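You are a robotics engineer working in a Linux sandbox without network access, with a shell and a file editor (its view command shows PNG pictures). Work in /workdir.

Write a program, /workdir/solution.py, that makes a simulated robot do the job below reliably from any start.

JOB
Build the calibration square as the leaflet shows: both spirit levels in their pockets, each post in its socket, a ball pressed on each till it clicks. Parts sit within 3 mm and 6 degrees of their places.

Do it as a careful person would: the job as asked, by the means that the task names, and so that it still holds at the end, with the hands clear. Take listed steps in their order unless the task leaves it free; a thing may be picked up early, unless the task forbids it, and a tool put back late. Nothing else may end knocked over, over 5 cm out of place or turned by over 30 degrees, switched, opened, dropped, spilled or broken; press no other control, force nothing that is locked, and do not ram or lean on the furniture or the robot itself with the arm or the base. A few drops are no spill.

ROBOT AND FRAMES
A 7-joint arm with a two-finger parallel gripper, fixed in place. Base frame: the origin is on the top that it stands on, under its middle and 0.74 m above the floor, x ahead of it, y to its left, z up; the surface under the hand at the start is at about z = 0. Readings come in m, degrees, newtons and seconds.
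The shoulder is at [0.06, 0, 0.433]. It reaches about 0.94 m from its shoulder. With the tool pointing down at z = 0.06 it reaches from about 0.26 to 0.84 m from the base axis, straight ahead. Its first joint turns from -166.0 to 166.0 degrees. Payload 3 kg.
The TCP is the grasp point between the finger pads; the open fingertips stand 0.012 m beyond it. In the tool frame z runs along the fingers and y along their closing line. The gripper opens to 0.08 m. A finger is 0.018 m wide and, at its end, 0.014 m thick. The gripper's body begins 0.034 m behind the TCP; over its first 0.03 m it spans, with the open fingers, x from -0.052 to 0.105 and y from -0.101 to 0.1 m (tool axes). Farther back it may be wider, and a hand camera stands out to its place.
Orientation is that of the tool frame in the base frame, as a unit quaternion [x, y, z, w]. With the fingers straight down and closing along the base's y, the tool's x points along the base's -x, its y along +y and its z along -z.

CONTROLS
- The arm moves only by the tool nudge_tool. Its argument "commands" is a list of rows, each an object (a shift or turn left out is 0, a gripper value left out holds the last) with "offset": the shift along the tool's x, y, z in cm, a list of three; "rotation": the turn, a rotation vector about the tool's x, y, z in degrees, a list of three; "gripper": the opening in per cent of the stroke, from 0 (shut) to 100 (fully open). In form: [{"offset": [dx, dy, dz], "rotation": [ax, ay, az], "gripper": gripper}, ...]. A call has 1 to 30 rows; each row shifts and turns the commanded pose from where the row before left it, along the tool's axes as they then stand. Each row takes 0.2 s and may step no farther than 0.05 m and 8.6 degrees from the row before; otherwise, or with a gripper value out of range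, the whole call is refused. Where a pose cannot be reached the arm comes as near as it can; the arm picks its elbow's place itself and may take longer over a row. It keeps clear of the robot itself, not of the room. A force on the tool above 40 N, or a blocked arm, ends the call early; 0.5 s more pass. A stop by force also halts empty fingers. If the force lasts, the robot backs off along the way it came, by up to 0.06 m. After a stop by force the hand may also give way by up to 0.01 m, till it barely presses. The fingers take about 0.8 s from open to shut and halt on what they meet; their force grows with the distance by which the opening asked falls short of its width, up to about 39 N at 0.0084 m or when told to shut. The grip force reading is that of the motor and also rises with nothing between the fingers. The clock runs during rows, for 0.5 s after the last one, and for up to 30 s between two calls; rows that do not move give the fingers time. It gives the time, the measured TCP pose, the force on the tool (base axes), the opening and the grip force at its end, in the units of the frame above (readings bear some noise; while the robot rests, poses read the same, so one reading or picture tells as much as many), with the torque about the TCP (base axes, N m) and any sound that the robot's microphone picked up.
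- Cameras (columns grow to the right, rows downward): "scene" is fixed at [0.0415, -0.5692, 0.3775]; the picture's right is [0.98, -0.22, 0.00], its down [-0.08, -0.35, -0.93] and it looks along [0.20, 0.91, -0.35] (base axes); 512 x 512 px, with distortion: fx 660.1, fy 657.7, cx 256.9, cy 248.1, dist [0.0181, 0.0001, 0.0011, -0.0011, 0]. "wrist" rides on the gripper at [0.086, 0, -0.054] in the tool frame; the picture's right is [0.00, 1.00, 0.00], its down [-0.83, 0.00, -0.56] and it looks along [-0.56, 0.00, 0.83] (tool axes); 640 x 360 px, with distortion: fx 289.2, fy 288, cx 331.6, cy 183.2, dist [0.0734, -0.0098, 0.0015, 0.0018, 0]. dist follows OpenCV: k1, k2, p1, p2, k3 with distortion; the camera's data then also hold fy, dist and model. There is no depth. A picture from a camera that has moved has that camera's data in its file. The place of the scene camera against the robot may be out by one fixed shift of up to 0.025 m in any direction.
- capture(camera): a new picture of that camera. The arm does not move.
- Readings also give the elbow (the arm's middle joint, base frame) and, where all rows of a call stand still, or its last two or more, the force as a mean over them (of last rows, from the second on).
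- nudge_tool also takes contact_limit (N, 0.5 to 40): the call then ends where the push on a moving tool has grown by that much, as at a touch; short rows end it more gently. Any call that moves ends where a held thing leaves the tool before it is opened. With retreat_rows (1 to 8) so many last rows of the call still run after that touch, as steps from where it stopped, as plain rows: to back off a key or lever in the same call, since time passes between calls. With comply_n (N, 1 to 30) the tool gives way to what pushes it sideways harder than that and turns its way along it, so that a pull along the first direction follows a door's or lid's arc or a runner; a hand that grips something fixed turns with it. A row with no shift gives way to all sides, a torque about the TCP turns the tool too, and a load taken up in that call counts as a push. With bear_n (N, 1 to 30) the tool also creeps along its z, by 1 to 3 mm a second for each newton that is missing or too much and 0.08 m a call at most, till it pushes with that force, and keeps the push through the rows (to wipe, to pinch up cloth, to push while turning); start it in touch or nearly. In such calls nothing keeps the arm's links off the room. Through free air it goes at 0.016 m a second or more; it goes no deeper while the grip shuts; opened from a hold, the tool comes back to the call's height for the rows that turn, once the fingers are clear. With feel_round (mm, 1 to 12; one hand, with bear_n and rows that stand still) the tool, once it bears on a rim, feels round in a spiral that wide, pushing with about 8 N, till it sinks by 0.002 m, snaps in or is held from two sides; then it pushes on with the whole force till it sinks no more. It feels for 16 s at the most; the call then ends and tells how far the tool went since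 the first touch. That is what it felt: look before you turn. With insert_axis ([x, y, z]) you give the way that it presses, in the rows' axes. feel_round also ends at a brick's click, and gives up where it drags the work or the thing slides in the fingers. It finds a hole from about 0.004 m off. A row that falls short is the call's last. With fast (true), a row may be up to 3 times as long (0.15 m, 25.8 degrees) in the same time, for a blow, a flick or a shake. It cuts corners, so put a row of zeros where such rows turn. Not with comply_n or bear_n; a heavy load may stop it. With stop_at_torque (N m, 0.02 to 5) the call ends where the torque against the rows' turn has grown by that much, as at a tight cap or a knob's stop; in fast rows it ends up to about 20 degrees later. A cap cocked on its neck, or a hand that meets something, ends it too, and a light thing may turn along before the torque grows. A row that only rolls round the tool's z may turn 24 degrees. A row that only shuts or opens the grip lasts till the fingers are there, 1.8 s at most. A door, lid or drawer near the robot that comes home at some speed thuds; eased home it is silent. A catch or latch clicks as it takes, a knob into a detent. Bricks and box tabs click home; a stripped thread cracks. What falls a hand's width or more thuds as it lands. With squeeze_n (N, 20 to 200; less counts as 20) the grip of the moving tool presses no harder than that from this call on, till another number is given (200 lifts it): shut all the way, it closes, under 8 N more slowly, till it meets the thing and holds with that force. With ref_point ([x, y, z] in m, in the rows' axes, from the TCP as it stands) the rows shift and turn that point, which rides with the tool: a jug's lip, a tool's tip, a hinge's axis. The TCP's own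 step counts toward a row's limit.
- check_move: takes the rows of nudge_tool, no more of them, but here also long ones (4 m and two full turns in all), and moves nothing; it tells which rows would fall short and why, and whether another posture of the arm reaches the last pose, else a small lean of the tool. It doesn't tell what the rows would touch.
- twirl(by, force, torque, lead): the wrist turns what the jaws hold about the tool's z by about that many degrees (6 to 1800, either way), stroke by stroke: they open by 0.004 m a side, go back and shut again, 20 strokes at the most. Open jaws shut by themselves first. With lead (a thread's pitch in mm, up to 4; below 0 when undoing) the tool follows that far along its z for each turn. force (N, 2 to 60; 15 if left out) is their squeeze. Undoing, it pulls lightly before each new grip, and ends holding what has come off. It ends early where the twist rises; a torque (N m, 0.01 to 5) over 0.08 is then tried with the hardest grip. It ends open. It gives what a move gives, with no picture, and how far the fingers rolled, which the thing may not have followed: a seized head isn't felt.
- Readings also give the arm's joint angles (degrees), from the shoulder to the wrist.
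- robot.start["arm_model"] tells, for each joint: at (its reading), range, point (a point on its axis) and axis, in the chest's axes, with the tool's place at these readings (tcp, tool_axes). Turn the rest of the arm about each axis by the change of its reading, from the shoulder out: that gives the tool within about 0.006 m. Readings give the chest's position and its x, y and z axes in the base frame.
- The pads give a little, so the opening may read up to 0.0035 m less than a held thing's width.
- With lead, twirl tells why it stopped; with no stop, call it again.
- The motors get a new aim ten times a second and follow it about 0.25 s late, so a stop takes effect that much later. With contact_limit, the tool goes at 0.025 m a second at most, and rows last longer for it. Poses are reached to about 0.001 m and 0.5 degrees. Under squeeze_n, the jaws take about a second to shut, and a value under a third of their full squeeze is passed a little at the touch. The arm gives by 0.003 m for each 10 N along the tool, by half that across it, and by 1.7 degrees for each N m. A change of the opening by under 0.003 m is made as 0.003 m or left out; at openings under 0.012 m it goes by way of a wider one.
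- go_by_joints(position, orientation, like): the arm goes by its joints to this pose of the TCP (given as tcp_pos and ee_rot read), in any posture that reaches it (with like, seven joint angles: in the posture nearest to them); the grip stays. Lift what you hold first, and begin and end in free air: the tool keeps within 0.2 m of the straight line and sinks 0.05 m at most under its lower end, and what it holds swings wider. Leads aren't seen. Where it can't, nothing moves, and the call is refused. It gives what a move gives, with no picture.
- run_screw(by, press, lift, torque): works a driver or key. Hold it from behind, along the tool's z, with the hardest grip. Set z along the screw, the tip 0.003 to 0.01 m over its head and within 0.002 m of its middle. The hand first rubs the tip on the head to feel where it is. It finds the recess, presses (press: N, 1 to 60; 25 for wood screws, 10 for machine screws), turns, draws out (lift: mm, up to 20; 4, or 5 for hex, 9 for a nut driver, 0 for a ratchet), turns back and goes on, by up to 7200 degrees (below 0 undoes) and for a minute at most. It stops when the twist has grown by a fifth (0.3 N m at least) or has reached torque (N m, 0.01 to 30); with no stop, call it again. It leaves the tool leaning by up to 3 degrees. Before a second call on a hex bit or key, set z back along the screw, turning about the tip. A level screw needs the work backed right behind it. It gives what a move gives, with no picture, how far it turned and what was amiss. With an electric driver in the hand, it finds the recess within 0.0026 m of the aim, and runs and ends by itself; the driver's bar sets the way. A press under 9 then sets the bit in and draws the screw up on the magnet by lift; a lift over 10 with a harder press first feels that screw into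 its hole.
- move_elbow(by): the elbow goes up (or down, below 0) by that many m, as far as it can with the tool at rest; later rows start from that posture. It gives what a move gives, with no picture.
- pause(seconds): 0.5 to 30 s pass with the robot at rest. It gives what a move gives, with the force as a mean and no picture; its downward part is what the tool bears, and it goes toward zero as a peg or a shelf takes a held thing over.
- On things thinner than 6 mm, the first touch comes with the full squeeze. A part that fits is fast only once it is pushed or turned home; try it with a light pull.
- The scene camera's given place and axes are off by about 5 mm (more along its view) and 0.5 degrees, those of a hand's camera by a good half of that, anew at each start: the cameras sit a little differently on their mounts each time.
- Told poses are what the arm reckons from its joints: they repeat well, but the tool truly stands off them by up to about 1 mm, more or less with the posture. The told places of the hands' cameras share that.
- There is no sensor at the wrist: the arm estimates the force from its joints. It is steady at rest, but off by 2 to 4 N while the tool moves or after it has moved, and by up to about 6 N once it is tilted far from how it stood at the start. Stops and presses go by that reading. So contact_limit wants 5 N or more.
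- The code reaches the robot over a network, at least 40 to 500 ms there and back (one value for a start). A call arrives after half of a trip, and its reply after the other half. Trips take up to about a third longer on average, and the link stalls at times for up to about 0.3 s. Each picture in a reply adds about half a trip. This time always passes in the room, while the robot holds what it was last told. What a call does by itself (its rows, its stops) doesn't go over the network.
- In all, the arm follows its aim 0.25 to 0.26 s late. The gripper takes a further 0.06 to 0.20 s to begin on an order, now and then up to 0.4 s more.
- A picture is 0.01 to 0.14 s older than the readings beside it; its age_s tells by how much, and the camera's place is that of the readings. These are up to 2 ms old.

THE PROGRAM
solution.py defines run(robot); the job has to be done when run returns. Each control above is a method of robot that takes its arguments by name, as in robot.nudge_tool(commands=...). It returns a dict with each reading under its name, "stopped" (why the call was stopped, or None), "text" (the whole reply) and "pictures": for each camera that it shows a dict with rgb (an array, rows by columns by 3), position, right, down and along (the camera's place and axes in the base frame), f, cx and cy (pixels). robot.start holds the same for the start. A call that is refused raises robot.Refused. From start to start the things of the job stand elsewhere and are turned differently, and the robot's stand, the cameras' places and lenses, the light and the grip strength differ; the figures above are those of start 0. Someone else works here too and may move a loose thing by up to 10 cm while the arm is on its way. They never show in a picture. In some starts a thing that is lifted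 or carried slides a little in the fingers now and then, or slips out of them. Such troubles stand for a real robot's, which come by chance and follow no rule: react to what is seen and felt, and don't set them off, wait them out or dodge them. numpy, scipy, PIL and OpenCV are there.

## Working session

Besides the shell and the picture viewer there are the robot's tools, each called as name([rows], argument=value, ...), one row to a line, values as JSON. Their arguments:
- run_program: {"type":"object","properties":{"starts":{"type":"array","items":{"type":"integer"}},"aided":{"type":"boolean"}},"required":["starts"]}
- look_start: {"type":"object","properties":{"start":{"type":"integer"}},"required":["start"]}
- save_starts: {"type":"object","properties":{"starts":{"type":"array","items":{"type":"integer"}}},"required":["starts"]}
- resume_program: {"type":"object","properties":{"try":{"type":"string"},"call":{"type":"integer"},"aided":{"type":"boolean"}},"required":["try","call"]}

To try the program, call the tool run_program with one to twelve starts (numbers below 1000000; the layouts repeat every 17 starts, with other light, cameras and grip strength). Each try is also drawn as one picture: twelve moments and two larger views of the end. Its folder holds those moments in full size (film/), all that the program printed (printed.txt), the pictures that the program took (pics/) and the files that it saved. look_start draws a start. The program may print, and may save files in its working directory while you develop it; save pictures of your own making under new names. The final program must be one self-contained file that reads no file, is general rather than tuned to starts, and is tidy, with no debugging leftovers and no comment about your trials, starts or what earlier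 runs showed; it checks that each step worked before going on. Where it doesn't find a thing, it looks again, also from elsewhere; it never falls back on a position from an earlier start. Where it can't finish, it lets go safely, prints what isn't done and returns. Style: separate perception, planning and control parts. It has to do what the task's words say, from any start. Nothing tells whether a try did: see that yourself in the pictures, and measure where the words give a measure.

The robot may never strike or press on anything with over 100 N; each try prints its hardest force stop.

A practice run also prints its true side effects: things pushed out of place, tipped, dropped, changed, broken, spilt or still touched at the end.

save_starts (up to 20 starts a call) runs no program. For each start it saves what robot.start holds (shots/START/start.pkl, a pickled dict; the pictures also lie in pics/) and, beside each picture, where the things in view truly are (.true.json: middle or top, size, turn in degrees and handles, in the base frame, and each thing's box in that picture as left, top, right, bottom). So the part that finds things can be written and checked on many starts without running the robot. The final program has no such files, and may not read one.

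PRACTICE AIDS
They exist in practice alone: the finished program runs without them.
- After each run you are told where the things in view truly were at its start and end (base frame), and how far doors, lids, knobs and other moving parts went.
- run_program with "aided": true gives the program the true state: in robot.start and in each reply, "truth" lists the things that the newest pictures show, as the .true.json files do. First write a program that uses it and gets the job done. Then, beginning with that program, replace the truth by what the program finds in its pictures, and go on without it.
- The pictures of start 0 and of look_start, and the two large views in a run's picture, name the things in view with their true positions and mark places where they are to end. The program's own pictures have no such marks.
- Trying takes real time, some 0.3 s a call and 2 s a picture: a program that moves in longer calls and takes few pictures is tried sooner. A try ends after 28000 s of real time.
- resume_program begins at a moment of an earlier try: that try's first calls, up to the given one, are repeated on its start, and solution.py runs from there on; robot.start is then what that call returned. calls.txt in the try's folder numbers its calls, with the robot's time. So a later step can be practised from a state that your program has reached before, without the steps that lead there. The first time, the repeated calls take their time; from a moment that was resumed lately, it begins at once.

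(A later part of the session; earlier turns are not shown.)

```bash
cd /workdir/dev; cat src/0*.py src/10_geometry.py src/20_views.py
```

```text
"""Builds the calibration square: two spirit levels, four posts, four marker balls.

The file has five parts: geometry (the robot and the parts as they are made), perception,
planning, control, and the job that ties them together. Lengths are in metres, poses are
4 x 4 matrices in the base frame, and angles are in radians unless a name says otherwise.
"""
from collections import namedtuple
from contextlib import contextmanager
from copy import copy
from dataclasses import dataclass, replace
from itertools import chain, combinations, product, zip_longest

import cv2
import numpy as np
from scipy.ndimage import maximum_filter1d, zoom
from scipy.spatial.transform import Rotation

# =============================================================================================
# Geometry
# =============================================================================================

EX, EY, UP = np.eye(3)
ROOMY = 0.03


def unit(v):
    return v / np.maximum(np.linalg.norm(v, axis=-1, keepdims=True), 1e-12)


def pose(position=(0, 0, 0), turn=(0, 0, 0)):
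    """The pose with this origin and rotation vector."""
    T = np.eye(4)
    T[:3, :3] = Rotation.from_rotvec(np.asarray(turn, float)).as_matrix()
    T[:3, 3] = position
    return T


def flat_pose(x, y, z, yaw):
    return pose((x, y, z), yaw * UP)


def shifted(T, shift):
    """The pose(s) T moved along the base's axes."""
    T = T.copy()
    T[..., :3, 3] += shift
    return T


def displaced(T, change):
    """T shifted by change[:3] and turned about its own origin by change[3:], in outer axes."""
    moved = pose(T[:3, 3] + change[:3], change[3:6])
    moved[:3, :3] = moved[:3, :3] @ T[:3, :3]
    return moved


def apply(T, points):
    return np.asarray(points) @ T[:3, :3].T + T[:3, 3]


def inverse(T):
    return np.linalg.inv(T)


def yaw_of(T):
    return np.arctan2(T[1, 0], T[0, 0])


def lean_of(T):
    """The angle between the z axis of T and the vertical."""
    return np.arccos(np.clip(T[..., 2, 2], -1, 1))


def turn_between(A, B):
    """The rotation vector from pose A to pose B, in the axes of A."""
    return Rotation.from_matrix(A[:3, :3].T @ B[:3, :3]).as_rotvec()


def gap_between(A, B):
    return float(np.linalg.norm(A[:3, 3] - B[:3, 3]))


def pose_along(position, axis):
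    """A pose whose z axis is `axis` and whose y axis is level."""
    axis = unit(np.asarray(axis, float))
    return pose(position, np.arctan2(axis[1], axis[0]) * UP) @ pose(turn=np.arccos(np.clip(axis[2], -1, 1)) * EY)


def tool_pose(position, yaw, tilt=0.0):
    """Fingers down, the camera on the side `yaw`; a positive tilt raises the camera over the TCP."""
    return pose(position, yaw * UP) @ pose(turn=np.pi * EX) @ pose(turn=tilt * EY)


class Boxes:
    """A set of oriented boxes: poses (..., n, 4, 4) and half sizes (n, 3)."""

    def __init__(self, poses=(), halves=()):
        self.poses = np.asarray(poses, float) if len(poses) else np.zeros((0, 4, 4))
        self.halves = np.asarray(halves, float).reshape(-1, 3)

    @classmethod
    def spanning(cls, *spans):
        """Boxes from their ((x0, x1), (y0, y1), (z0, z1)) extents."""
        spans = np.sort(np.asarray(spans, float), axis=2)
        return cls([pose(span.mean(1)) for span in spans], np.diff(spans, axis=2) / 2)

    def __add__(self, other):
        return Boxes(np.concatenate([self.poses, other.poses], axis=-3), np.vstack([self.halves, other.halves]))

    def at(self, T):
        """These boxes, carried by the pose or the stack of poses T."""
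        return Boxes(T[..., None, :, :] @ self.poses, self.halves)

    def grown(self, margin):
        return Boxes(self.poses, self.halves + margin)

    def corners(self):
        signs = np.array(list(product((-1, 1), repeat=3)))
        return np.array([apply(T, signs * half) for T, half in zip(self.poses, self.halves)])

    def distance(self, points):
        """From each point to the nearest box."""
        nearest = np.full(len(points), np.inf)
        for T, half in zip(self.poses, self.halves):
            outside = np.abs((points - T[:3, 3]) @ T[:3, :3]) - half
            nearest = np.minimum(nearest, np.linalg.norm(np.maximum(outside, 0), axis=1))
        return nearest

    def hide(self, eye, points):
        """Whether a box stands between the eye and each point."""
        hidden = np.zeros(len(points), bool)
        for T, half in zip(self.poses, self.halves):
            start = (eye - T[:3, 3]) @ T[:3, :3]
            way = (points - eye) @ T[:3, :3] + 1e-12
            low, high = (-half - start) / way, (half - start) / way
            enter, leave = np.minimum(low, high).max(1), np.maximum(low, high).min(1)
            hidden |= (enter < leave) & (enter < 1) & (leave > 0)
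        return hidden


def clearance(moving, fixed):
    """For each of a stack of box sets, a lower bound of its gap to the fixed boxes; ROOMY at most."""
    gaps = np.full(len(moving.poses), ROOMY)
    centres, radii = moving.poses[..., :3, 3], np.linalg.norm(moving.halves, axis=1)
    for T, half in zip(fixed.poses, fixed.halves):
        outside = np.maximum(np.abs((centres - T[:3, 3]) @ T[:3, :3]) - half, 0)
        stack, box = np.nonzero((np.linalg.norm(outside, axis=-1) - radii < gaps[:, None]) & (gaps[:, None] > 0))
        if not len(stack):
            continue
        own = np.swapaxes(moving.poses[stack, box, :3, :3], 1, 2)
        other = np.broadcast_to(T[:3, :3].T, own.shape)
        apart = centres[stack, box] - T[:3, 3]
        axes = np.concatenate([own, other, unit(np.cross(own[:, :, None], other[:, None]).reshape(-1, 9, 3))], axis=1)
        gap = (np.abs(axes @ apart[..., None]) - np.abs(axes @ np.swapaxes(own, 1, 2)) @ moving.halves[box, :, None]
               - np.abs(axes @ T[:3, :3]) @ half[:, None])
        np.minimum.at(gaps, stack, gap.max((1, 2)))
    return gaps


def lowest(boxes):
    """The height of the lowest corner of a box set, or of each in a stack."""
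    return (boxes.poses[..., 2, 3] - (np.abs(boxes.poses[..., 2, :3]) * boxes.halves).sum(-1)).min(-1)


# ----- The robot -----

SHOULDER = np.array([0.06, 0.0, 0.433])
JOINT_RANGE = np.radians([[-164, 164], [-99, 99], [-164, 164], [6, 174], [-164, 164], [-33, 179], [-209, 119]])
JOINT_SIGN = np.array([1, 1, 1, -1, 1, -1, 1])
JOINT_ZERO = np.radians([0, 0, 0, 0, 0, 180, 45])
LINKS = [(0, 0, 0), (0, 0, -90), (0, 0.316, 90), (0.0825, 0, 90), (-0.0825, 0.384, -90), (0, 0, 90), (0.088, 0, 90)]
WRIST_TO_TCP = 0.207
STROKE = 0.08
FINGERTIP = 0.012
CAMERA_IN_TOOL = pose((0.086, 0, -0.054), np.radians(-34.2) * EY) @ pose(turn=np.pi / 2 * UP)

STAND = Boxes.spanning(((-0.2, 0.151), (-0.122, 0.217), (0.068, 0.101)),
                       ((-0.1, 0.1), (-0.1, 0.1), (0, 0.07)),
                       ((-0.1, 0.08), (-0.097, 0.097), (0.1, 0.22)),
                       ((-0.2, -0.11), (0.12, 0.21), (0.1, 1.2))) \
    + Boxes([flat_pose(SHOULDER[0], 0, 0.3, yaw) for yaw in np.radians([0, 45, 90, 135])], 4 * [(0.073, 0.031, 0.2)])
FOREARM = {3: Boxes.spanning(((-0.138, 0.055), (-0.055, 0.124), (-0.055, 0.111))),
           4: Boxes.spanning(((-0.055, 0.055), (-0.055, 0.13), (-0.265, 0.052))),
           5: Boxes.spanning(((-0.048, 0.132), (-0.051, 0.082), (-0.044, 0.056)))}
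PALM = Boxes.spanning(((-0.0205, 0.0205), (-0.102, 0.102), (-0.046, -0.034)),
                      ((-0.025, 0.025), (-0.103, 0.103), (-0.066, -0.046)),
                      ((-0.031, 0.031), (-0.103, 0.103), (-0.11, -0.066)),
                      ((-0.052, -0.02), (-0.016, 0.016), (-0.082, -0.038)),
                      ((-0.044, 0.044), (-0.095, 0.095), (-0.15, -0.1)),
                      ((-0.046, 0.046), (-0.046, 0.046), (-0.26, -0.15))) \
    + Boxes([pose((0.088, 0, -0.064), np.radians(-34.2) * EY), pose((0.055, 0, -0.08), np.radians(-22) * EY)],
            [(0.015, 0.016, 0.012), (0.028, 0.006, 0.005)])


def finger_boxes(opening):
    spans = []
    for side in (-1, 1):
        pad = side * opening / 2
        spans += [((-0.009, 0.009), (pad, pad + side * 0.0145), (-0.011, FINGERTIP)),
                  ((-0.01, 0.01), (pad + side * 0.005, pad + side * 0.02), (-0.021, -0.011)),
                  ((-0.0105, 0.0105), (pad + side * 0.01, pad + side * 0.0265), (-0.036, -0.021))]
    return Boxes.spanning(*spans)


def link_frames(joints):
    """The poses of the seven links and of the tool, (..., 8, 4, 4), at these joint readings."""
    theta = np.asarray(joints) * JOINT_SIGN + JOINT_ZERO
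    T, frames = pose(SHOULDER), []
    for k, (a, d, alpha) in enumerate(LINKS):
        spin = np.tile(np.eye(4), theta.shape[:-1] + (1, 1))
        spin[..., 0, 0] = spin[..., 1, 1] = np.cos(theta[..., k])
        spin[..., 1, 0] = np.sin(theta[..., k])
        spin[..., 0, 1] = -spin[..., 1, 0]
        spin[..., 2, 3] = d
        T = T @ (pose((a, 0, 0), np.radians(alpha) * EX) @ spin)
        frames.append(T)
    return np.stack(frames + [T @ pose((0, 0, WRIST_TO_TCP), np.radians(135) * UP)], axis=-3)


# ----- The things on the table -----

def circle(radius, z, centre=(0, 0), count=32):
    angles = np.arange(count) * 2 * np.pi / count
    return np.column_stack([centre[0] + radius * np.cos(angles), centre[1] + radius * np.sin(angles), np.full(count, z)])


def rod(radius, low, high):
    return np.vstack([circle(radius, low), circle(radius, high)])


def directions(count):
    """Unit vectors spread evenly over all directions."""
    k = np.arange(count) + 0.5
    z, angle = 1 - 2 * k / count, k * np.pi * (3 - 5 ** 0.5)
    return np.column_stack([np.sqrt(1 - z * z) * np.cos(angle), np.sqrt(1 - z * z) * np.sin(angle), z])


def rounded_box(half, radius):
    return (np.array(list(product((-1, 1), repeat=3)))[:, None] * (np.array(half) - radius) + radius * directions(60)).reshape(-1, 3)


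def cylinder_boxes(radius, low, high):
    return Boxes.spanning(((-radius, radius), (-radius, radius), (low, high)))


Outline = namedtuple("Outline", "points shade")


@dataclass(eq=False)
class Thing:
    """Something on the table: convex outlines, front ones first, to find it by, and boxes to keep clear of."""
    name: str
    kind: str
    colour: str
    outlines: list
    body: Boxes
    pose: np.ndarray = None
    place: object = None
    last_seen: np.ndarray = None

    @property
    def middle(self):
        return apply(self.pose, self.body.poses[0, :3, 3])

    def bottom_at(self, T):
        return min(apply(T, outline.points)[:, 2].min() for outline in self.outlines)

    def forget(self):
        self.last_seen, self.pose, self.place = self.middle, None, None


# The frame's origin is on the table under the corner socket; x runs along the long arm.
BAR_TOP, RIM_TOP, SOCKET_TOP = 0.018, 0.025, 0.032
SOCKETS = {"red": (0, 0), "yellow": (0.095, 0), "blue": (0, 0.135), "green": (0.22, 0)}
POCKETS = (flat_pose(0.1577, 0, BAR_TOP, 0), flat_pose(0, 0.0677, BAR_TOP, np.pi / 2))
FRAME_BARS = Boxes.spanning(((-0.018, 0.238), (-0.018, 0.018), (0, BAR_TOP)), ((-0.018, 0.018), (-0.018, 0.153), (0, BAR_TOP)))
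POCKET_RIM = Boxes.spanning(((-0.0235, 0.0235), (-0.011, 0.011), (0, RIM_TOP - BAR_TOP)))


def make_frame():
    outlines = [Outline(circle(radius, SOCKET_TOP, centre), shade)
                for centre in SOCKETS.values() for radius, shade in ((0.0042, "dark"), (0.011, "light"))]
    outlines += [Outline(POCKET_RIM.at(pocket).corners()[0, 1::2], "light") for pocket in POCKETS]
    sockets = [cylinder_boxes(0.011, BAR_TOP, SOCKET_TOP).at(pose((x, y, 0))) for x, y in SOCKETS.values()]
    return Thing("frame", "frame", "dark", outlines, sum(sockets + [POCKET_RIM.at(pocket) for pocket in POCKETS], FRAME_BARS))


# A board's origin is on the table under its middle; it has four holes or pins in a row.
POST_BOARD_TOP, BALL_BOARD_TOP = 0.02, 0.012
BOARD_STATIONS = (-0.075, -0.025, 0.025, 0.075)


def make_board(name, half_width, top, pin_height):
    plank = Boxes.spanning(((-0.105, 0.105), (-half_width, half_width), (0, top)))
    pins = [cylinder_boxes(0.0022, top, top + pin_height).at(pose((x, 0, 0))) for x in BOARD_STATIONS if pin_height]
    return Thing(name, "board", "wood", [Outline(plank.corners()[0], "wood")], sum(pins, plank))


# The leaflet's origin is where the middle of its page would meet the table; it leans back toward y and the wall.
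LEAFLET_SLOPE, LEAFLET_WIDTH, LEAFLET_START, LEAFLET_END = np.radians(60), 0.42, 0.0075, 0.3045


def make_leaflet():
    slope, half = pose(turn=LEAFLET_SLOPE * EX), LEAFLET_WIDTH / 2
    page = apply(slope, [(x, y, 0) for x in (-half, half) for y in (LEAFLET_START, LEAFLET_END)])
    panel = Boxes.spanning(((-half, half), (0.004, LEAFLET_END), (-0.006, 0))).at(slope)
    return Thing("leaflet", "leaflet", "light", [Outline(page, "any")], panel + Boxes.spanning(((-half, half), (0.11, 0.2), (0, 0.18))))


def wall_behind(leaflet):
    """The room in which the wall may stand: behind the leaflet, somewhat askew to it, and clear of the robot's stand."""
    slab, stand = Boxes.spanning(((-1.2, 1.2), (0, 0.6), (-0.1, 1.2))), STAND.corners().reshape(-1, 3)
    for distance in (0.24, 0.28, 0.32):
        walls = [slab.at(leaflet @ flat_pose(0, distance, 0, yaw)) for yaw in np.radians(np.arange(-14, 15))]
        walls = [wall for wall in walls if wall.distance(stand).min() > 0.03]
        if walls:
            return walls[0] + walls[-1]
    return Boxes()


# A post's origin is on its lower shoulder, a level's and a ball's in the middle; z is up when they are seated.
POST_LENGTH = {"red": 0.03, "yellow": 0.07, "blue": 0.09, "green": 0.05}
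POST_RADIUS, SPIGOT, PIN = 0.006, 0.013, 0.007
LEVEL_HALF = np.array([0.02, 0.0075, 0.0075])
BALL_RADIUS, BALL_HEIGHT, COLLAR_RADIUS = 0.0095, 0.0105, 0.0055


def make_post(colour):
    rods = ((POST_RADIUS, 0, POST_LENGTH[colour]), (0.0038, -SPIGOT, 0), (0.0022, POST_LENGTH[colour], POST_LENGTH[colour] + PIN))
    outlines = [Outline(rod(*size), shade) for size, shade in zip(rods, (colour, "any", "any"))]
    return Thing(f"{colour} post", "post", colour, outlines, sum((cylinder_boxes(*size) for size in rods), Boxes()))


def make_level():
    return Thing("spirit level", "level", "lime", [Outline(rounded_box(LEVEL_HALF, 0.001), "lime")], Boxes([pose()], [LEVEL_HALF]))


def make_ball():
    outlines = [Outline(BALL_RADIUS * directions(900), "any"), Outline(rod(COLLAR_RADIUS, -BALL_HEIGHT, -0.0077), "dark")]
    return Thing("ball", "ball", "grey", outlines, cylinder_boxes(0.009, -0.0095, 0.0095))


@dataclass
class Hold:
    """A part between the fingers, its pose in the tool's frame, and how often it may be tried in its place before it is gripped anew."""
    part: Thing
    offset: np.ndarray
    chances: int = 2

    @property
    def width(self):
        if self.part.kind == "level":
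            return 2 * LEVEL_HALF[np.abs(self.offset[1, :3]).argmax()]
        if self.part.kind == "post":
            return SPIGOT + POST_LENGTH[self.part.colour] + PIN if abs(self.offset[1, 2]) > 0.7 else 2 * POST_RADIUS
        return 2 * BALL_RADIUS
< truncated lines 356-375 >
...ose @ self.offset
        return flat_pose(*seat[:3, 3], yaw_of(seat))

    @property
    def occupant(self):
        return next((part for part in self.parts if part.place is self), None)

    @property
    def ready(self):
        """Whether its holder has been found, and is seated if it is a part."""
        return self.holder.pose is not None and (self.holder.kind == "frame" or self.holder.place is not None)


class World:
    """What is known of the things on the table. A thing's pose is None while its place is not known."""

    def __init__(self):
        self.frame, self.leaflet = make_frame(), make_leaflet()
        self.post_board = make_board("post board", 0.025, POST_BOARD_TOP, 0)
        self.ball_board = make_board("ball board", 0.02, BALL_BOARD_TOP, 0.006)
        self.levels = [make_level() for _ in POCKETS]
        self.posts = {colour: make_post(colour) for colour in SOCKETS}
        self.balls = [make_ball() for _ in SOCKETS]
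        self.parts = self.levels + list(self.posts.values()) + self.balls
        self.things = [self.frame, self.leaflet, self.post_board, self.ball_board] + self.parts
        self.places = self._leaflet_steps()
        self.wall = Boxes()
        self.hold = None

    def _leaflet_steps(self):
        """The places to fill, in the leaflet's order. The balls go on the short posts first, for room."""
        places = [Place(f"the level in the {arm} arm", self.levels, self.frame, pocket @ pose((LEVEL_HALF[2] + 0.0005) * UP), 0.004)
                  for arm, pocket in zip(("long", "short"), POCKETS)]
        places += [Place(f"the {colour} post", [self.posts[colour]], self.frame, pose((*socket, SOCKET_TOP)), SPIGOT)
                   for colour, socket in SOCKETS.items()]
        return places + [Place(f"the ball on the {colour} post", self.balls, self.posts[colour], pose((length + BALL_HEIGHT) * UP), PIN)
                         for colour, length in sorted(POST_LENGTH.items(), key=lambda item: item[1])]

    @property
    def missing(self):
        held = self.hold and self.hold.part
        return [thing for thing in self.things if thing.pose is None and thing.place is None and thing is not held]

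    def settle(self):
        """Puts the seated parts where their holders now carry them."""
        for place in self.places:
            if place.occupant is not None:
                place.occupant.pose = None if place.holder.pose is None else place.holder.pose @ place.offset

    def solids(self, *left_out):
        """The boxes of the wall and of all things whose places are known."""
        return sum((thing.body.at(thing.pose) for thing in self.things if thing.pose is not None and thing not in left_out), self.wall)

    def tall_solids(self):
        return STAND + self.solids(self.frame, self.post_board, self.ball_board, *self.parts)

    def floor_under(self, points):
        """The height of the table, the board or the frame's bar under each point."""
        floor, ground = np.zeros(len(points)), points * (1, 1, 0)
        for thing, top in ((self.ball_board, BALL_BOARD_TOP), (self.post_board, POST_BOARD_TOP), (self.frame, BAR_TOP)):
            if thing.pose is not None:
                floor[thing.body.at(thing.pose).distance(ground + 0.005 * UP) == 0] = top
        return floor
# =============================================================================================
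# Perception
# =============================================================================================

WHITE = 160.0
# The least and the most hue, in degrees, and saturation of each colour.
COLOURS = {"red": (-12, 20, 0.43, 1), "yellow": (36, 56, 0.56, 1), "lime": (58, 86, 0.17, 1), "green": (95, 160, 0.4, 1),
           "blue": (203, 235, 0.43, 1), "wood": (20, 44, 0.2, 0.58)}
SHADES = {
    "light": lambda r, g, b: (r + g + b) / 3,
    "dark": lambda r, g, b: -(r + g + b) / 3,
    "red": lambda r, g, b: r - 1.3 * g + 0.3 * b,
    "green": lambda r, g, b: g - np.maximum(r, b),
    "blue": lambda r, g, b: b - (r + g) / 2,
    "yellow": lambda r, g, b: np.maximum(np.minimum((r + g) / 2, 3 * r - 2.4 * g) - 1.5 * b, 0),
    "lime": lambda r, g, b: g - b,
    "wood": lambda r, g, b: r - b,
}
MOUNT_SPREAD = np.array([0.004] * 3 + [0.007] * 3)
EDGE_CONTRAST = 3.5

Fit = namedtuple("Fit", "pose support seen")


class Camera:
    """What the pictures tell of the wrist camera: its error on its mount, and the colour it gives to the table."""

    def __init__(self):
        self.mount = np.zeros(6)
        self.whites = []

    def view(self, picture, opening):
        rgb = picture["rgb"].astype(np.float32)
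        brightness = rgb.sum(2)
        self.whites.append(np.median(rgb[brightness >= np.percentile(brightness, 70)], axis=0))
        tint = np.median(self.whites / np.mean(self.whites, axis=1, keepdims=True), axis=0)
        return View(picture, rgb * (WHITE / tint / np.median(np.mean(self.whites, axis=1))), self.mount, opening)


class View:
    """One picture of the wrist camera, in colours that make the table a neutral grey."""

    def __init__(self, picture, rgb, mount, opening):
        self.rgb = rgb.astype(np.float32)
        self.told = np.eye(4)
        self.told[:3, :3] = np.column_stack([picture[axis] for axis in ("right", "down", "along")])
        self.told[:3, 3] = picture["position"]
        self.focal = np.array([picture["f"], picture.get("fy", picture["f"])])
        self.centre = np.array([picture["cx"], picture["cy"]])
        self.dist = np.asarray(picture.get("dist", np.zeros(5)), float)
        self.size = np.array(self.rgb.shape[1::-1])
        self.mount = mount
        self.tool = self.told @ inverse(CAMERA_IN_TOOL)
        self.fingers = finger_boxes(opening).at(self.tool)
        self.shades = {}

    @property
    def camera(self):
        return self.told @ pose(self.mount[:3], self.mount[3:])

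    @property
    def eye(self):
        return self.camera[:3, 3]

    def from_tool(self, tool):
        """What the camera would take in with the tool at another pose; it has no picture of its own."""
        view = copy(self)
        view.tool, view.told, view.fingers = tool, tool @ CAMERA_IN_TOOL, self.fingers.at(tool @ inverse(self.tool))
        return view

    def past(self, hold):
        """This view, with a held part counted among what hides the table."""
        view = copy(self)
        view.fingers = self.fingers + (hold.body.at(self.tool) if hold else Boxes())
        return view

    def project(self, points, camera=None):
        """The pixels of points; far outside the picture for those that the lens does not take in."""
        camera = self.camera if camera is None else camera
        local = (points - camera[:3, 3]) @ camera[:3, :3]
        depth = np.maximum(local[..., 2], 1e-3)
        x, y = np.clip(local[..., 0] / depth, -1.6, 1.6), np.clip(local[..., 1] / depth, -1.6, 1.6)
        k1, k2, p1, p2, k3 = self.dist
        r2 = x * x + y * y
        radial = 1 + r2 * (k1 + r2 * (k2 + r2 * k3))
        bent = np.stack([x * radial + 2 * p1 * x * y + p2 * (r2 + 2 * x * x),
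                         y * radial + p1 * (r2 + 2 * y * y) + 2 * p2 * x * y], axis=-1)
        return np.where(local[..., 2:] > 1e-3, bent * self.focal + self.centre, -1e3)

    def rays(self, pixels):
        matrix = np.array([[self.focal[0], 0, self.centre[0]], [0, self.focal[1], self.centre[1]], [0, 0, 1]])
        flat = cv2.undistortPoints(np.asarray(pixels, float).reshape(-1, 1, 2), matrix, self.dist).reshape(-1, 2)
        return unit(np.column_stack([flat, np.ones(len(flat))]) @ self.camera[:3, :3].T)

    def on_plane(self, pixels, z):
        rays, eye = self.rays(pixels), self.eye
        return eye + rays * ((z - eye[2]) / np.minimum(rays[:, 2], -1e-3))[:, None]

    def in_picture(self, pixels, border=3):
        return ((pixels > border) & (pixels < self.size - 1 - border)).all(-1)

    def sees(self, points, blockers=Boxes(), border=3):
        seen = self.in_picture(self.project(points), border)
        seen[seen] = ~(blockers + self.fingers.grown(0.0008)).hide(self.eye, points[seen])
        return seen

    def shade(self, name):
        """A grey picture in which things of the named kind are brighter than what surrounds them."""
        if name not in self.shades:
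            self.shades[name] = SHADES[name](*np.moveaxis(self.rgb, 2, 0)).astype(np.float32)
        return self.shades[name]

    def mask(self, colour):
        """1 where the picture has the named colour, else 0."""
        if ("mask", colour) not in self.shades:
            hue, saturation, value = cv2.split(cv2.cvtColor(cv2.GaussianBlur(self.rgb, (0, 0), 0.7), cv2.COLOR_RGB2HSV))
            first, last, palest, deepest = COLOURS[colour]
            match = ((hue - first) % 360 < last - first) & (saturation > palest) & (saturation <= deepest)
            self.shades["mask", colour] = (match & (value > 0.13 * WHITE)).astype(np.float32)
        return self.shades["mask", colour]


def best_fit(fits):
    return max(fits, key=lambda fit: fit.support)


def sample(image, pixels):
    """The image's values at these pixels, of any shape (..., 2)."""
    flat = pixels.reshape(-1, 2).astype(np.float32)
    padded = np.vstack([flat, np.zeros((-len(flat) % 1024 or 1024 * (not len(flat)), 2), np.float32)])
    values = cv2.remap(image, padded.reshape(-1, 1024, 2), None, cv2.INTER_LINEAR, borderMode=cv2.BORDER_REPLICATE)
    return values.reshape((-1,) + image.shape[2:])[:len(flat)].reshape(pixels.shape[:-1] + image.shape[2:])


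def contour(view, points, T, spacing=2.0):
    """Points on the silhouette of a convex body at T, in the body's axes, and their outward normals in the picture."""
    local = apply(inverse(view.camera) @ T, points)
    if local[:, 2].min() < 0.01:
        return np.zeros((0, 3)), np.zeros((0, 2))
    flat = local[:, :2] / local[:, 2:] * view.focal
    ring = cv2.convexHull(flat.astype(np.float32), returnPoints=False)[:, 0]
    ring = np.append(ring, ring[0])
    run = np.append(0, np.cumsum(np.linalg.norm(np.diff(flat[ring], axis=0), axis=1)))
    count = int(np.clip(run[-1] / spacing, 12, 160))
    stops = (np.arange(count) + 0.5) * run[-1] / count
    here, before, after = (np.column_stack([np.interp(stops + step, run, points[ring, k], period=run[-1]) for k in range(3)])
                           for step in (0, -0.7, 0.7))
    along = unit(view.project(apply(T, after)) - view.project(apply(T, before)))
    return here, np.column_stack([along[:, 1], -along[:, 0]])


def edge_offsets(view, shade, pixels, normals, reach):
    """How far along its normal each pixel lies from the best edge within `reach`, and that edge's contrast."""
    steps = np.arange(-reach - 1, reach + 1.01, 0.5)
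    across = pixels[:, None] + steps[:, None] * normals[:, None]
    aside = normals[:, None, ::-1] * (0.7, -0.7)
    image = view.rgb if shade == "any" else view.shade(shade)
    profile = (sample(image, across - aside) + sample(image, across) + sample(image, across + aside)) / 3
    fall = profile[:, :-3] - profile[:, 3:]
    fall = np.sqrt((fall ** 2).mean(2)) if shade == "any" else fall
    middles = steps[:-3] + 0.75
    peaks = (fall[:, 1:-1] >= fall[:, :-2]) & (fall[:, 1:-1] > fall[:, 2:])
    merit = np.where(peaks, fall[:, 1:-1], 0) / (1 + (middles[1:-1] / reach) ** 2)
    rows, best = np.arange(len(pixels)), merit.argmax(1) + 1
    left, top, right = fall[rows, best - 1], fall[rows, best], fall[rows, best + 1]
    fraction = np.clip(0.5 * (left - right) / np.minimum(left - 2 * top + right, -1e-6), -0.5, 0.5)
    return middles[best] + 0.5 * fraction, np.where(peaks[rows, best - 1], top, 0)


def visible_contours(view, outlines, T, blockers):
    """For each outline of a body at T: its shade, how many contour points it has, and those that show, with normals."""
    covered = []
    for outline in outlines:
        points, normals = contour(view, outline.points, T)
        pixels = view.project(apply(T, points))
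        own = np.ones(len(points), bool)
        for corners, outward in covered:
            own &= ((pixels[:, None] - corners) * outward).sum(2).max(1) > 1.0
        if view.in_picture(pixels).any():
            covered.append((pixels, normals))
        shown = own & view.sees(apply(T, points), blockers)
        yield outline.shade, own.sum(), points[shown], normals[shown]


def fit_outlines(views, outlines, start, spread, blockers=Boxes(), reaches=(6, 4, 2.5, 2, 2), calibrate=False, axes=np.eye(3)):
    """Moves a body from the pose `start` till its outlines lie on the edges in the views.

    `spread` tells how far it may well be from there: shifts along and turns about `axes`. With
    `calibrate` the camera's mount is fitted too. The support is the share of the visible outline
    that has an edge under it; `seen` is the share of the outline that is visible.
    """
    mount = views[0].mount
    scale = np.concatenate([spread, MOUNT_SPREAD if calibrate else np.zeros(6), [0.4]])
    state = np.concatenate([np.zeros(6), mount, [0.0]])
    free = np.flatnonzero(scale)

    def body(s):
        return displaced(start, np.concatenate([axes @ s[:3], axes @ s[3:6]]))

    def misses(s):
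        T, error = body(s), pose(s[6:9], s[9:12])
        return np.concatenate([((view.project(apply(T, points), view.told @ error) - found) * normals).sum(1) + s[12]
                               for view, points, found, normals in edges])

    support = seen = 0.0
    for reach in reaches:
        T, edges, contrasts, total = body(state), [], [], 0
        for view in views:
            rows = []
            for shade, count, points, normals in visible_contours(view, outlines, T, blockers):
                total += count
                if len(points):
                    pixels = view.project(apply(T, points))
                    offsets, contrast = edge_offsets(view, shade, pixels, normals, reach)
                    rows.append((points, pixels + offsets[:, None] * normals, normals))
                    contrasts.append(contrast)
            if rows:
                edges.append((view, *map(np.vstack, zip(*rows))))
        if sum(map(len, contrasts)) < 10:
            return Fit(start, 0.0, 0.0)
        contrast = np.concatenate(contrasts)
        trust = np.clip((contrast - EDGE_CONTRAST / 2) / (2 * EDGE_CONTRAST), 0, 1)
        for _ in range(3):
            miss = misses(state)
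            slopes = np.column_stack([(misses(state + 1e-3 * scale[k] * np.eye(13)[k]) - miss) / 1e-3 for k in free])
            weight = trust / (1 + (miss / (reach / 4)) ** 2)
            normal = slopes.T @ (slopes * weight[:, None]) + np.eye(len(free))
            state[free] -= scale[free] * np.linalg.solve(normal, slopes.T @ (weight * miss) + state[free] / scale[free])
            mount[:] = state[6:12]
        support = float(np.mean((np.abs(misses(state)) < 1.0) & (contrast > EDGE_CONTRAST)))
        seen = len(contrast) / total
    return Fit(body(state), support, seen)

cat: 'src/0*.py': No such file or directory
```

```bash
cd /workdir/dev; sed -n 352,378p src/10_geometry.py; cat src/32_parts.py
```

```text
            return 2 * LEVEL_HALF[np.abs(self.offset[1, :3]).argmax()]
        if self.part.kind == "post":
            return SPIGOT + POST_LENGTH[self.part.colour] + PIN if abs(self.offset[1, 2]) > 0.7 else 2 * POST_RADIUS
        return 2 * BALL_RADIUS

    @property
    def body(self):
        return self.part.body.at(self.offset)


@dataclass(eq=False)
class Place:
    """Where one of some parts is to sit: at `offset` on its holder, or on the table if it has none, and how deep it goes in."""
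    name: str
    parts: list
    holder: Thing
    offset: np.ndarray
    depth: float

    @property
    def pose(self):
        if self.holder is None:
            return self.offset
        seat = self.holder.pose @ self.offset
        return flat_pose(*seat[:3, 3], yaw_of(seat))

    @property
# ----- Finding the parts -----

WELL_SEEN = 0.55
BALL_LIKE = 0.4
COLLAR_EVIDENCE = 1.3


def occluders(world, part=None):
    """What may hide a part: all other solids, shrunk so that they do not hide what merely touches them."""
    return STAND + world.solids(part).grown(-0.001)


def best_views(views, point, blockers, count=6):
    """The views that show a point from nearest by."""
    showing = [view for view in views if view.sees(point[None], blockers, border=8)[0]]
    return sorted(showing, key=lambda view: np.linalg.norm(view.eye - point))[:count]


def resting_pose(world, part, T):
    """The nearest pose in which a post or a level can rest, and how far it may be from that; T if it may be propped on something."""
    x, y, z = T[:3, 3]
    floor, lean = world.floor_under(T[None, :3, 3])[0], lean_of(T)
    alone = clearance(part.body.at(T[None]), STAND + world.solids(part))[0] > 0.006
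    if part.kind == "post" and lean < np.radians(8):
        heights = np.array([SPIGOT, POST_BOARD_TOP, SOCKET_TOP])
        return pose((x, y, heights[np.abs(heights - z).argmin()])), [0.004, 0.004, 0.001, 0.012, 0.012, 0]
    if part.kind == "post" and (alone or (abs(lean - np.pi / 2) < np.radians(5) and abs(z - floor - POST_RADIUS) < 0.004)):
        return pose_along((x, y, floor + POST_RADIUS), T[:3, 2] * (1, 1, 0)), [0.004, 0.004, 0.001, 0.01, 0.01, 0.1]
    if part.kind == "level" and abs(T[2, 0]) < (0.8 if alone else 0.1) and (alone or abs(z - floor - LEVEL_HALF[2]) < 0.004):
        roll = np.round(np.arctan2(T[2, 1], T[2, 2]) / (np.pi / 2)) * np.pi / 2
        return flat_pose(x, y, floor + LEVEL_HALF[2], yaw_of(T)) @ pose(turn=roll * EX), [0.004, 0.004, 0.001, 0, 0, 0.1]
    return T, [0.003, 0.003, 0.003, 0.1, 0.1, 0.1]


def blob_rays(view, colour):
    """The rays through the middles of the patches of one colour."""
    _, _, stats, middles = cv2.connectedComponentsWithStats(view.mask(colour).astype(np.uint8))
    middles = middles[1:][stats[1:, cv2.CC_STAT_AREA] >= 8]
    return view.rays(middles) if len(middles) else np.zeros((0, 3))


def coloured_spots(views, colour, blockers):
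    """Places near the table that show a colour in two views or more, those seen most often first."""
    rays, points = [(view.eye, blob_rays(view, colour)) for view in views], [np.zeros((0, 3))]
    for (eye_a, rays_a), (eye_b, rays_b) in combinations(rays, 2):
        meeting, miss = meeting_points(eye_a, rays_a[:, None], eye_b, rays_b[None])
        points.append(meeting[(miss < 0.008) & (meeting[..., 2] > -0.008) & (meeting[..., 2] < 0.15)])
    points, spots = np.vstack(points), []
    points = points[blockers.distance(points) > 0.008]
    while len(points) and len(spots) < 5:
        close = np.linalg.norm(points[:, None] - points, axis=2) < 0.014
        group = close[close.sum(1).argmax()]
        spots.append(np.median(points[group], axis=0))
        points = points[~group]
    return spots


def painted_surface(part):
    """Points on the coloured faces of a level or a post, and their normals, each as long as its patch is large."""
    if part.kind == "level":
        normals = np.repeat([EY, -EY, UP, -UP], 6, axis=0)
        return LEVEL_HALF[1] * normals + np.tile([-0.017, -0.012, -0.007, 0.007, 0.012, 0.017], 4)[:, None] * EX, normals
    length, round_ = POST_LENGTH[part.colour], circle(1.0, 0, count=6)
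    points = [POST_RADIUS * round_ + share * length * UP for share in (0.1, 0.3, 0.5, 0.7, 0.9)] + [0.0042 * round_ + length * UP]
    return np.vstack(points), np.vstack(5 * [round_ * length / 0.013] + [np.tile(UP, (6, 1))])


def colour_fill(views, part, poses, blockers):
    """For each pose, the share of the part that shows its colour. Faces seen at a slant count little, for they mirror the room."""
    poses = np.asarray(poses)
    points, normals = (vectors @ np.swapaxes(poses[:, :3, :3], 1, 2) for vectors in painted_surface(part))
    points += poses[:, None, :3, 3]
    hits, seen = 0.15, 0.5
    for view in views:
        weight = np.maximum((unit(normals) * unit(view.eye - points)).sum(2), 0) ** 3 * np.linalg.norm(normals, axis=2)
        weight[weight > 0] *= view.sees(points[weight > 0], blockers)
        hits = hits + (weight * sample(view.mask(part.colour), view.project(points))).sum(1)
        seen = seen + weight.sum(1)
    return hits / seen


def fit_coloured(world, part, views, guess, reaches=(6, 4, 2.5, 2), least_fill=0.14):
    """The pose of a level or a post near `guess`; no support unless the outline is filled with its colour."""
    start, spread = resting_pose(world, part, guess)
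    fit = fit_outlines(views, part.outlines[:1], start, spread, occluders(world, part), reaches)
    return fit if colour_fill(views, part, [fit.pose], occluders(world, part))[0] > least_fill else Fit(guess, 0.0, fit.seen)


def post_holes(world):
    """The mouths of the frame's sockets and of the post board's holes."""
    holes = [apply(world.frame.pose, (*socket, SOCKET_TOP)) for socket in SOCKETS.values()]
    if world.post_board.pose is not None:
        holes += [apply(world.post_board.pose, (x, 0, POST_BOARD_TOP)) for x in BOARD_STATIONS]
    return np.array(holes)


def likely_poses(world, part, spot):
    """Sets of poses that a level or a post with its middle near `spot` may have, the likeliest set first."""
    level_axes = circle(1.0, 0, count=72)[:36]
    floor = world.floor_under(spot[None])[0]
    if part.kind == "level":
        along = pose(turn=-np.pi / 2 * EY)
        yield [pose_along((*spot[:2], floor + LEVEL_HALF[2]), axis) @ along for axis in level_axes]
    else:
        along = pose(-POST_LENGTH[part.colour] / 2 * UP)
        yield [pose(min(post_holes(world), key=lambda hole: np.linalg.norm(hole - spot)))]
        yield [pose_along((*spot[:2], floor + POST_RADIUS), axis) @ along for axis in level_axes]
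    yield [pose_along(spot, axis) @ along for axis in directions(1200)[:600]]


def fit_at_spot(world, part, views, spot):
    """The best fit of a level or a post whose middle is near `spot`."""
    blockers, best = occluders(world, part), Fit(None, 0.0, 0.0)
    for handicap, poses in zip((0, 0.08, 0.16), likely_poses(world, part, spot)):
        fill = colour_fill(views, part, poses, blockers)
        if fill.max() > 0.4 and best.support < 0.75:
            fit = fit_coloured(world, part, views, poses[fill.argmax()], (8, 6, 4, 2.5, 2), 0.5)
            best = fit if fit.support - handicap > best.support else best
    if part.kind == "post" and best.support and lean_of(best.pose) > np.radians(45):
        ends = (best.pose, best.pose @ pose(POST_LENGTH[part.colour] * UP, np.pi * EY))
        best = best._replace(pose=max(ends, key=lambda T: steel_contrast(views, part, T, blockers)))
    return best


def steel_contrast(views, post, T, blockers):
    """The mean contrast along the outlines of a post's spigot and pin, which tells its two ends apart."""
    contrasts = [edge_offsets(view, shade, view.project(apply(T, points)), normals, 1.0)[1] for view in views
                 for shade, _, points, normals in list(visible_contours(view, post.outlines, T, blockers))[1:] if len(points)]
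    return np.minimum(np.concatenate(contrasts), 4 * EDGE_CONTRAST).mean() if contrasts else 0.0


def edge_directions(flat):
    """The edges of a laid-out picture as complex numbers whose angle is twice their direction."""
    flat = cv2.GaussianBlur(np.log(flat + 8), (0, 0), 0.6)
    slope = cv2.Sobel(flat, -1, 1, 0, scale=1 / 8) + 1j * cv2.Sobel(flat, -1, 0, 1, scale=1 / 8)
    return (slope ** 2 / (np.abs(slope) + 1e-6) / (np.abs(slope) + 0.025)).mean(2)


def round_spots(world, views):
    """Places on the table, the boards and the frame that are ringed by edges as a ball is, the roundest first."""
    cell, spots = 0.002, []
    patch = ground_grid((0, 0), 0.02, cell, 0)
    offset = patch[..., 1] + 1j * patch[..., 0]
    ring = np.exp(-((np.abs(offset) - BALL_RADIUS - 0.0005) / 0.002) ** 2)
    kernel = ring * np.exp(2j * np.angle(offset)) / ring.sum()
    for place, reach, floor in ((world.frame, 0.8, 0.0), (world.frame, 0.25, BAR_TOP),
                                (world.ball_board, 0.12, BALL_BOARD_TOP), (world.post_board, 0.12, POST_BOARD_TOP)):
        if place.pose is not None:
            grid = ground_grid(place.pose[:3, 3], reach, cell, floor + BALL_HEIGHT)
            edges, weights = mosaic(views, lambda view: view.rgb, grid, world.tall_solids(), edge_directions)
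            roundness = sum(cv2.filter2D(take(edges).astype(np.float32), -1, take(kernel).astype(np.float32)) for take in (np.real, np.imag))
            peaks = (roundness == cv2.dilate(roundness, np.ones((7, 7)))) & (roundness > 0.1) & (weights > 0.1)
            points = grid[peaks]
            borne = (floor == 0) | (place.body.at(place.pose).distance(points) < BALL_HEIGHT + 0.0005)
            free = borne & (world.floor_under(points) <= floor) & (world.solids(world.ball_board, world.post_board).distance(points) > 0.004)
            spots += zip(roundness[peaks][free], points[free])
    return [spot for _, spot in sorted(spots, key=lambda item: -item[0])[:40]]


def across_sight(view, centres):
    """For each centre: the ray to it, and two unit vectors across that ray."""
    ray = unit(centres - view.eye)[:, None]
    right = unit(np.cross(ray, UP + 1e-6 * EX))
    return ray, right, np.cross(right, ray)


def ball_shading(view, centres, blockers):
    """How well the picture round each centre matches a grey ball lit from above, over its own soft shadow."""
    u, v = ground_grid((0, 0), 1.8, 0.2, 0).reshape(-1, 3).T[:2]
    u, v = u[np.hypot(u, v) < 1.85], v[np.hypot(u, v) < 1.85]
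    ray, right, above = across_sight(view, centres)
    across = u[:, None] * right + v[:, None] * above
    height = across[..., 2] - ray[..., 2] * np.sqrt(np.maximum(1 - u * u - v * v, 0))
    to_floor = across - ray * (across[..., 2:] + BALL_HEIGHT / BALL_RADIUS) / np.minimum(ray[..., 2:], -0.1)
    inside = np.clip((1.08 - np.hypot(u, v)) / 0.16, 0, 1)
    expected = inside * (0.71 + 0.36 * height) + (1 - inside) * (1 - 1.1 / (to_floor ** 2).sum(2) ** 2)
    points = centres[:, None] + BALL_RADIUS * across
    rgb = sample(view.rgb, view.project(points))
    light = rgb.mean(2)
    usual = np.percentile(light[:, inside == 1], 70, axis=1, keepdims=True)
    black, grey = light < 0.4 * usual, (np.ptp(rgb, axis=2) < 0.17 * light + 4) & (rgb[..., 1] < 1.05 * light + 2)
    middle = len(centres) // 2
    behind = centres[middle] + 0.9 * BALL_RADIUS * to_floor[middle]
    shown = view.sees(points[middle], blockers) & ((inside == 1) | ~blockers.hide(view.eye, behind))
    weight = shown * (grey | (inside == 1)) * ~black + 1e-9
    a, b = (values - np.average(values, 1, weight, keepdims=True) for values in (light, expected))
    match = (weight * a * b).sum(1) / np.sqrt((weight * (a * a + (0.025 * usual) ** 2)).sum(1) * (weight * b * b).sum(1) + 1e-9)
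    plain = (grey | black)[:, inside == 1].mean(1) - np.maximum(black[:, inside == 1].mean(1) - 0.35, 0)
    return match * plain ** 2 * (usual[:, 0] > 0.25 * WHITE)


def ball_rim(view, centres, blockers):
    """For each centre, how much of a ball's outline round it lies on a sharp edge."""
    _, right, above = across_sight(view, centres)
    ring = circle(BALL_RADIUS, 0, count=64)
    points = centres[:, None] + ring[:, :1] * right + ring[:, 1:2] * above
    pixels = view.project(points)
    outward = unit(pixels - pixels.mean(1, keepdims=True))
    step = sum(weight * sample(view.rgb, pixels + offset * outward) for offset, weight in ((-3, -0.5), (-1, 1.5), (1, -1.5), (3, 0.5)))
    contrast = np.sqrt((step.reshape(len(centres), -1, 4, 3).mean(2) ** 2).mean(2))
    shown = view.sees(points[len(centres) // 2], blockers).reshape(-1, 4).all(1)
    return np.clip(contrast / EDGE_CONTRAST - 0.4, 0, 1) @ shown / max(shown.sum(), len(shown) / 2)


def fit_ball(world, ball, views, guess):
    """Where a ball rests near `guess`, by its shading and its rim. The support is how much more it is like a ball there than beside."""
    blockers, centre = occluders(world, ball), guess[:3, 3]

    def mean(measure, centres):
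        scores = [measure(view, centres.reshape(-1, 3), blockers) for view in views]
        return np.average(scores, 0, [sharpness(view.eye, centre) for view in views]).reshape(centres.shape[:-1])

    centres = ground_grid(centre, 0.008, 0.0005, centre[2])
    shading = zoom(mean(ball_shading, centres[::4, ::4]), len(centres) / len(centres[::4]), order=1)
    centre = centres.reshape(-1, 3)[(shading + mean(ball_rim, centres)).argmax()]
    around = np.insert(circle(0.011, centre[2], centre[:2], 16), 8, centre, axis=0)
    likeness = (mean(ball_shading, around) + mean(ball_rim, around)) / 2
    return Fit(shifted(guess, centre - guess[:3, 3]), likeness[8] - max(0.0, np.delete(likeness, 8).max()) / 2, 1.0)


def collar_pose(world, ball, views, T):
    """T turned so that the ball's collar covers the most black. Unless that is much, it lies as in T if the views allow it, or stands."""
    centre, blockers = T[:3, 3], occluders(world, ball)
    collar = np.vstack([circle(0.0025, -BALL_HEIGHT, count=6), circle(0.0043, -BALL_HEIGHT, count=12), circle(0.0052, -0.0092, count=18)])
    facing = np.vstack([np.tile(-UP, (18, 1)), circle(1.0, 0, count=18)])
    poses = np.array([pose_along(centre, axis) for axis in directions(900)])
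    points, normals = (vectors @ np.swapaxes(poses[:, :3, :3], 1, 2) for vectors in (collar, facing))
    dark_things, areas = STAND + FRAME_BARS.at(world.frame.pose), []
    for view in views:
        ray = unit(centre - view.eye)
        off_ball = np.linalg.norm(np.cross(points, ray), axis=2) > BALL_RADIUS + 0.0004
        flat = (centre + points).reshape(-1, 3)
        before_dark = (dark_things + view.fingers).grown(0.001).hide(view.eye, flat + 0.05 * ray).reshape(off_ball.shape)
        shown = view.sees(flat, blockers).reshape(off_ball.shape) & np.where(off_ball, ~before_dark, points @ ray < 0)
        usual = np.percentile(sample(view.shade("light"), view.project(centre + 0.008 * directions(40))), 70)
        light, brown = (sample(view.shade(shade), view.project(centre + points)) for shade in ("light", "wood"))
        blackness = np.clip((0.45 - (light + 2 * np.maximum(brown, 0)) / usual) / 0.15, -1, 1)
        areas.append((shown * blackness * np.maximum(-normals @ ray, 0)).sum(1))
    black = np.average(areas, 0, [sharpness(view.eye, centre) for view in views])
    standing, lying = lean_of(poses) < np.radians(45), lean_of(poses) > np.radians(63)
    as_before = lying & (poses[:, :3, 2] @ T[:3, 2] > np.cos(np.radians(10)))
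    if black[lying].max() > max(0.0, black[standing].max()) + COLLAR_EVIDENCE:
        return poses[lying][black[lying].argmax()]
    return T if (black[as_before] > -COLLAR_EVIDENCE / 2).any() else pose(centre)


def bubble_pose(world, level, views, T):
    """T rolled about the level's length so that z leaves the face with the bubble, or else the face seen least."""
    blockers, options = occluders(world, level), [T @ pose(turn=k * np.pi / 2 * EX) for k in (0, 1, -1, 2)]
    marks = np.array([(x, y, LEVEL_HALF[2]) for x in (0, -0.013, 0.013) for y in (-0.0012, 0.0012)])
    scores = []
    for option in options:
        points, score = apply(option, marks), 0.0
        for view in views:
            facing = unit(view.eye - points[0]) @ option[:3, 2]
            if facing > 0.3 and view.sees(points, blockers).all():
                rgb = sample(view.rgb, view.project(points))
                paleness = rgb[:, 2] / (rgb[:, 1] + 1)
                score += (paleness[:2].mean() - paleness[2:].mean() - 0.08) * facing * sharpness(view.eye, points[0])
        scores.append(score)
    return options[int(np.argmax(scores))]


def fit_raised_ball(world, ball, views, guess):
    """The pose of a ball on a post near `guess`; no support unless its outline is filled with grey."""
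    fit = fit_outlines(views, ball.outlines[:1], guess, [0.002] * 3 + [0] * 3, occluders(world, ball), (4, 2.5, 2))
    inside = fit.pose[:3, 3] + 0.7 * BALL_RADIUS * directions(80)
    rgb = np.vstack([sample(view.rgb, view.project(inside[view.sees(inside, occluders(world, ball))])) for view in views])
    return fit if (np.ptp(rgb, axis=1) < 0.25 * rgb.mean(1) + 4).sum() > 0.85 * len(rgb) else fit._replace(support=0.0)


def fit_part(world, part, views, guess):
    """The pose of a level, a post or a ball near `guess`."""
    if part.kind != "ball":
        return fit_coloured(world, part, views, guess)
    return (fit_raised_ball if guess[2, 3] > SOCKET_TOP + POST_LENGTH["red"] else fit_ball)(world, part, views, guess)


def turned_as_seen(world, part, views, T):
    """T turned so that its z axis shows which side a ball or a level turns up."""
    return {"ball": collar_pose, "level": bubble_pose}[part.kind](world, part, views, T) if part.kind != "post" else T


def find_coloured(world, part, views):
    """Finds a level or a post: in the holes that show its colour, or wherever else that colour shows."""
    blockers, fits = occluders(world, part), []
    spots = coloured_spots(views, part.colour, blockers.grown(-0.008) + world.tall_solids())
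    if part.kind == "post":
        holes = post_holes(world)
        fill = colour_fill(views, part, [pose(hole) for hole in holes], blockers)
        spots = [hole + POST_LENGTH[part.colour] / 2 * UP for hole in holes[fill > 0.4]] + spots
    for spot in spots:
        showing = best_views(views, spot, blockers)
        if len(showing) >= 2 and not any(fit.support > 0.75 for fit in fits):
            fits.append(fit_at_spot(world, part, showing, spot))
    fits = [fit for fit in fits if fit.support > WELL_SEEN and blockers.distance(part.body.at(fit.pose).poses[:1, :3, 3])[0] > 0]
    if fits:
        T = best_fit(fits).pose
        part.pose = turned_as_seen(world, part, best_views(views, T[:3, 3], blockers), T)


def find_balls(world, wanted, views):
    found = []
    for spot in round_spots(world, views):
        showing = best_views(views, spot, occluders(world), 4)
        if len(showing) >= 2 and np.linalg.norm(showing[0].eye - spot) < 0.55 and within_reach(spot[None])[0]:
            found.append((fit_ball(world, wanted[0], showing, pose(spot)), showing))
    for fit, showing in sorted(found, key=lambda item: -item[0].support):
        vacant = world.solids(world.ball_board, world.post_board).distance(fit.pose[None, :3, 3])[0] > 0.005
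        if wanted and vacant and fit.support > BALL_LIKE:
            ball = wanted.pop(0)
            ball.pose = collar_pose(world, ball, showing, fit.pose)


def within_reach(points):
    """Whether these places on the table are neither too far for the arm nor well under its stand."""
    covered = Boxes(STAND.poses[:1], STAND.halves[:1] + (-0.03, -0.03, 1)).distance(points) == 0
    return (np.linalg.norm(points - SHOULDER, axis=1) < 1.02) & ~covered
```

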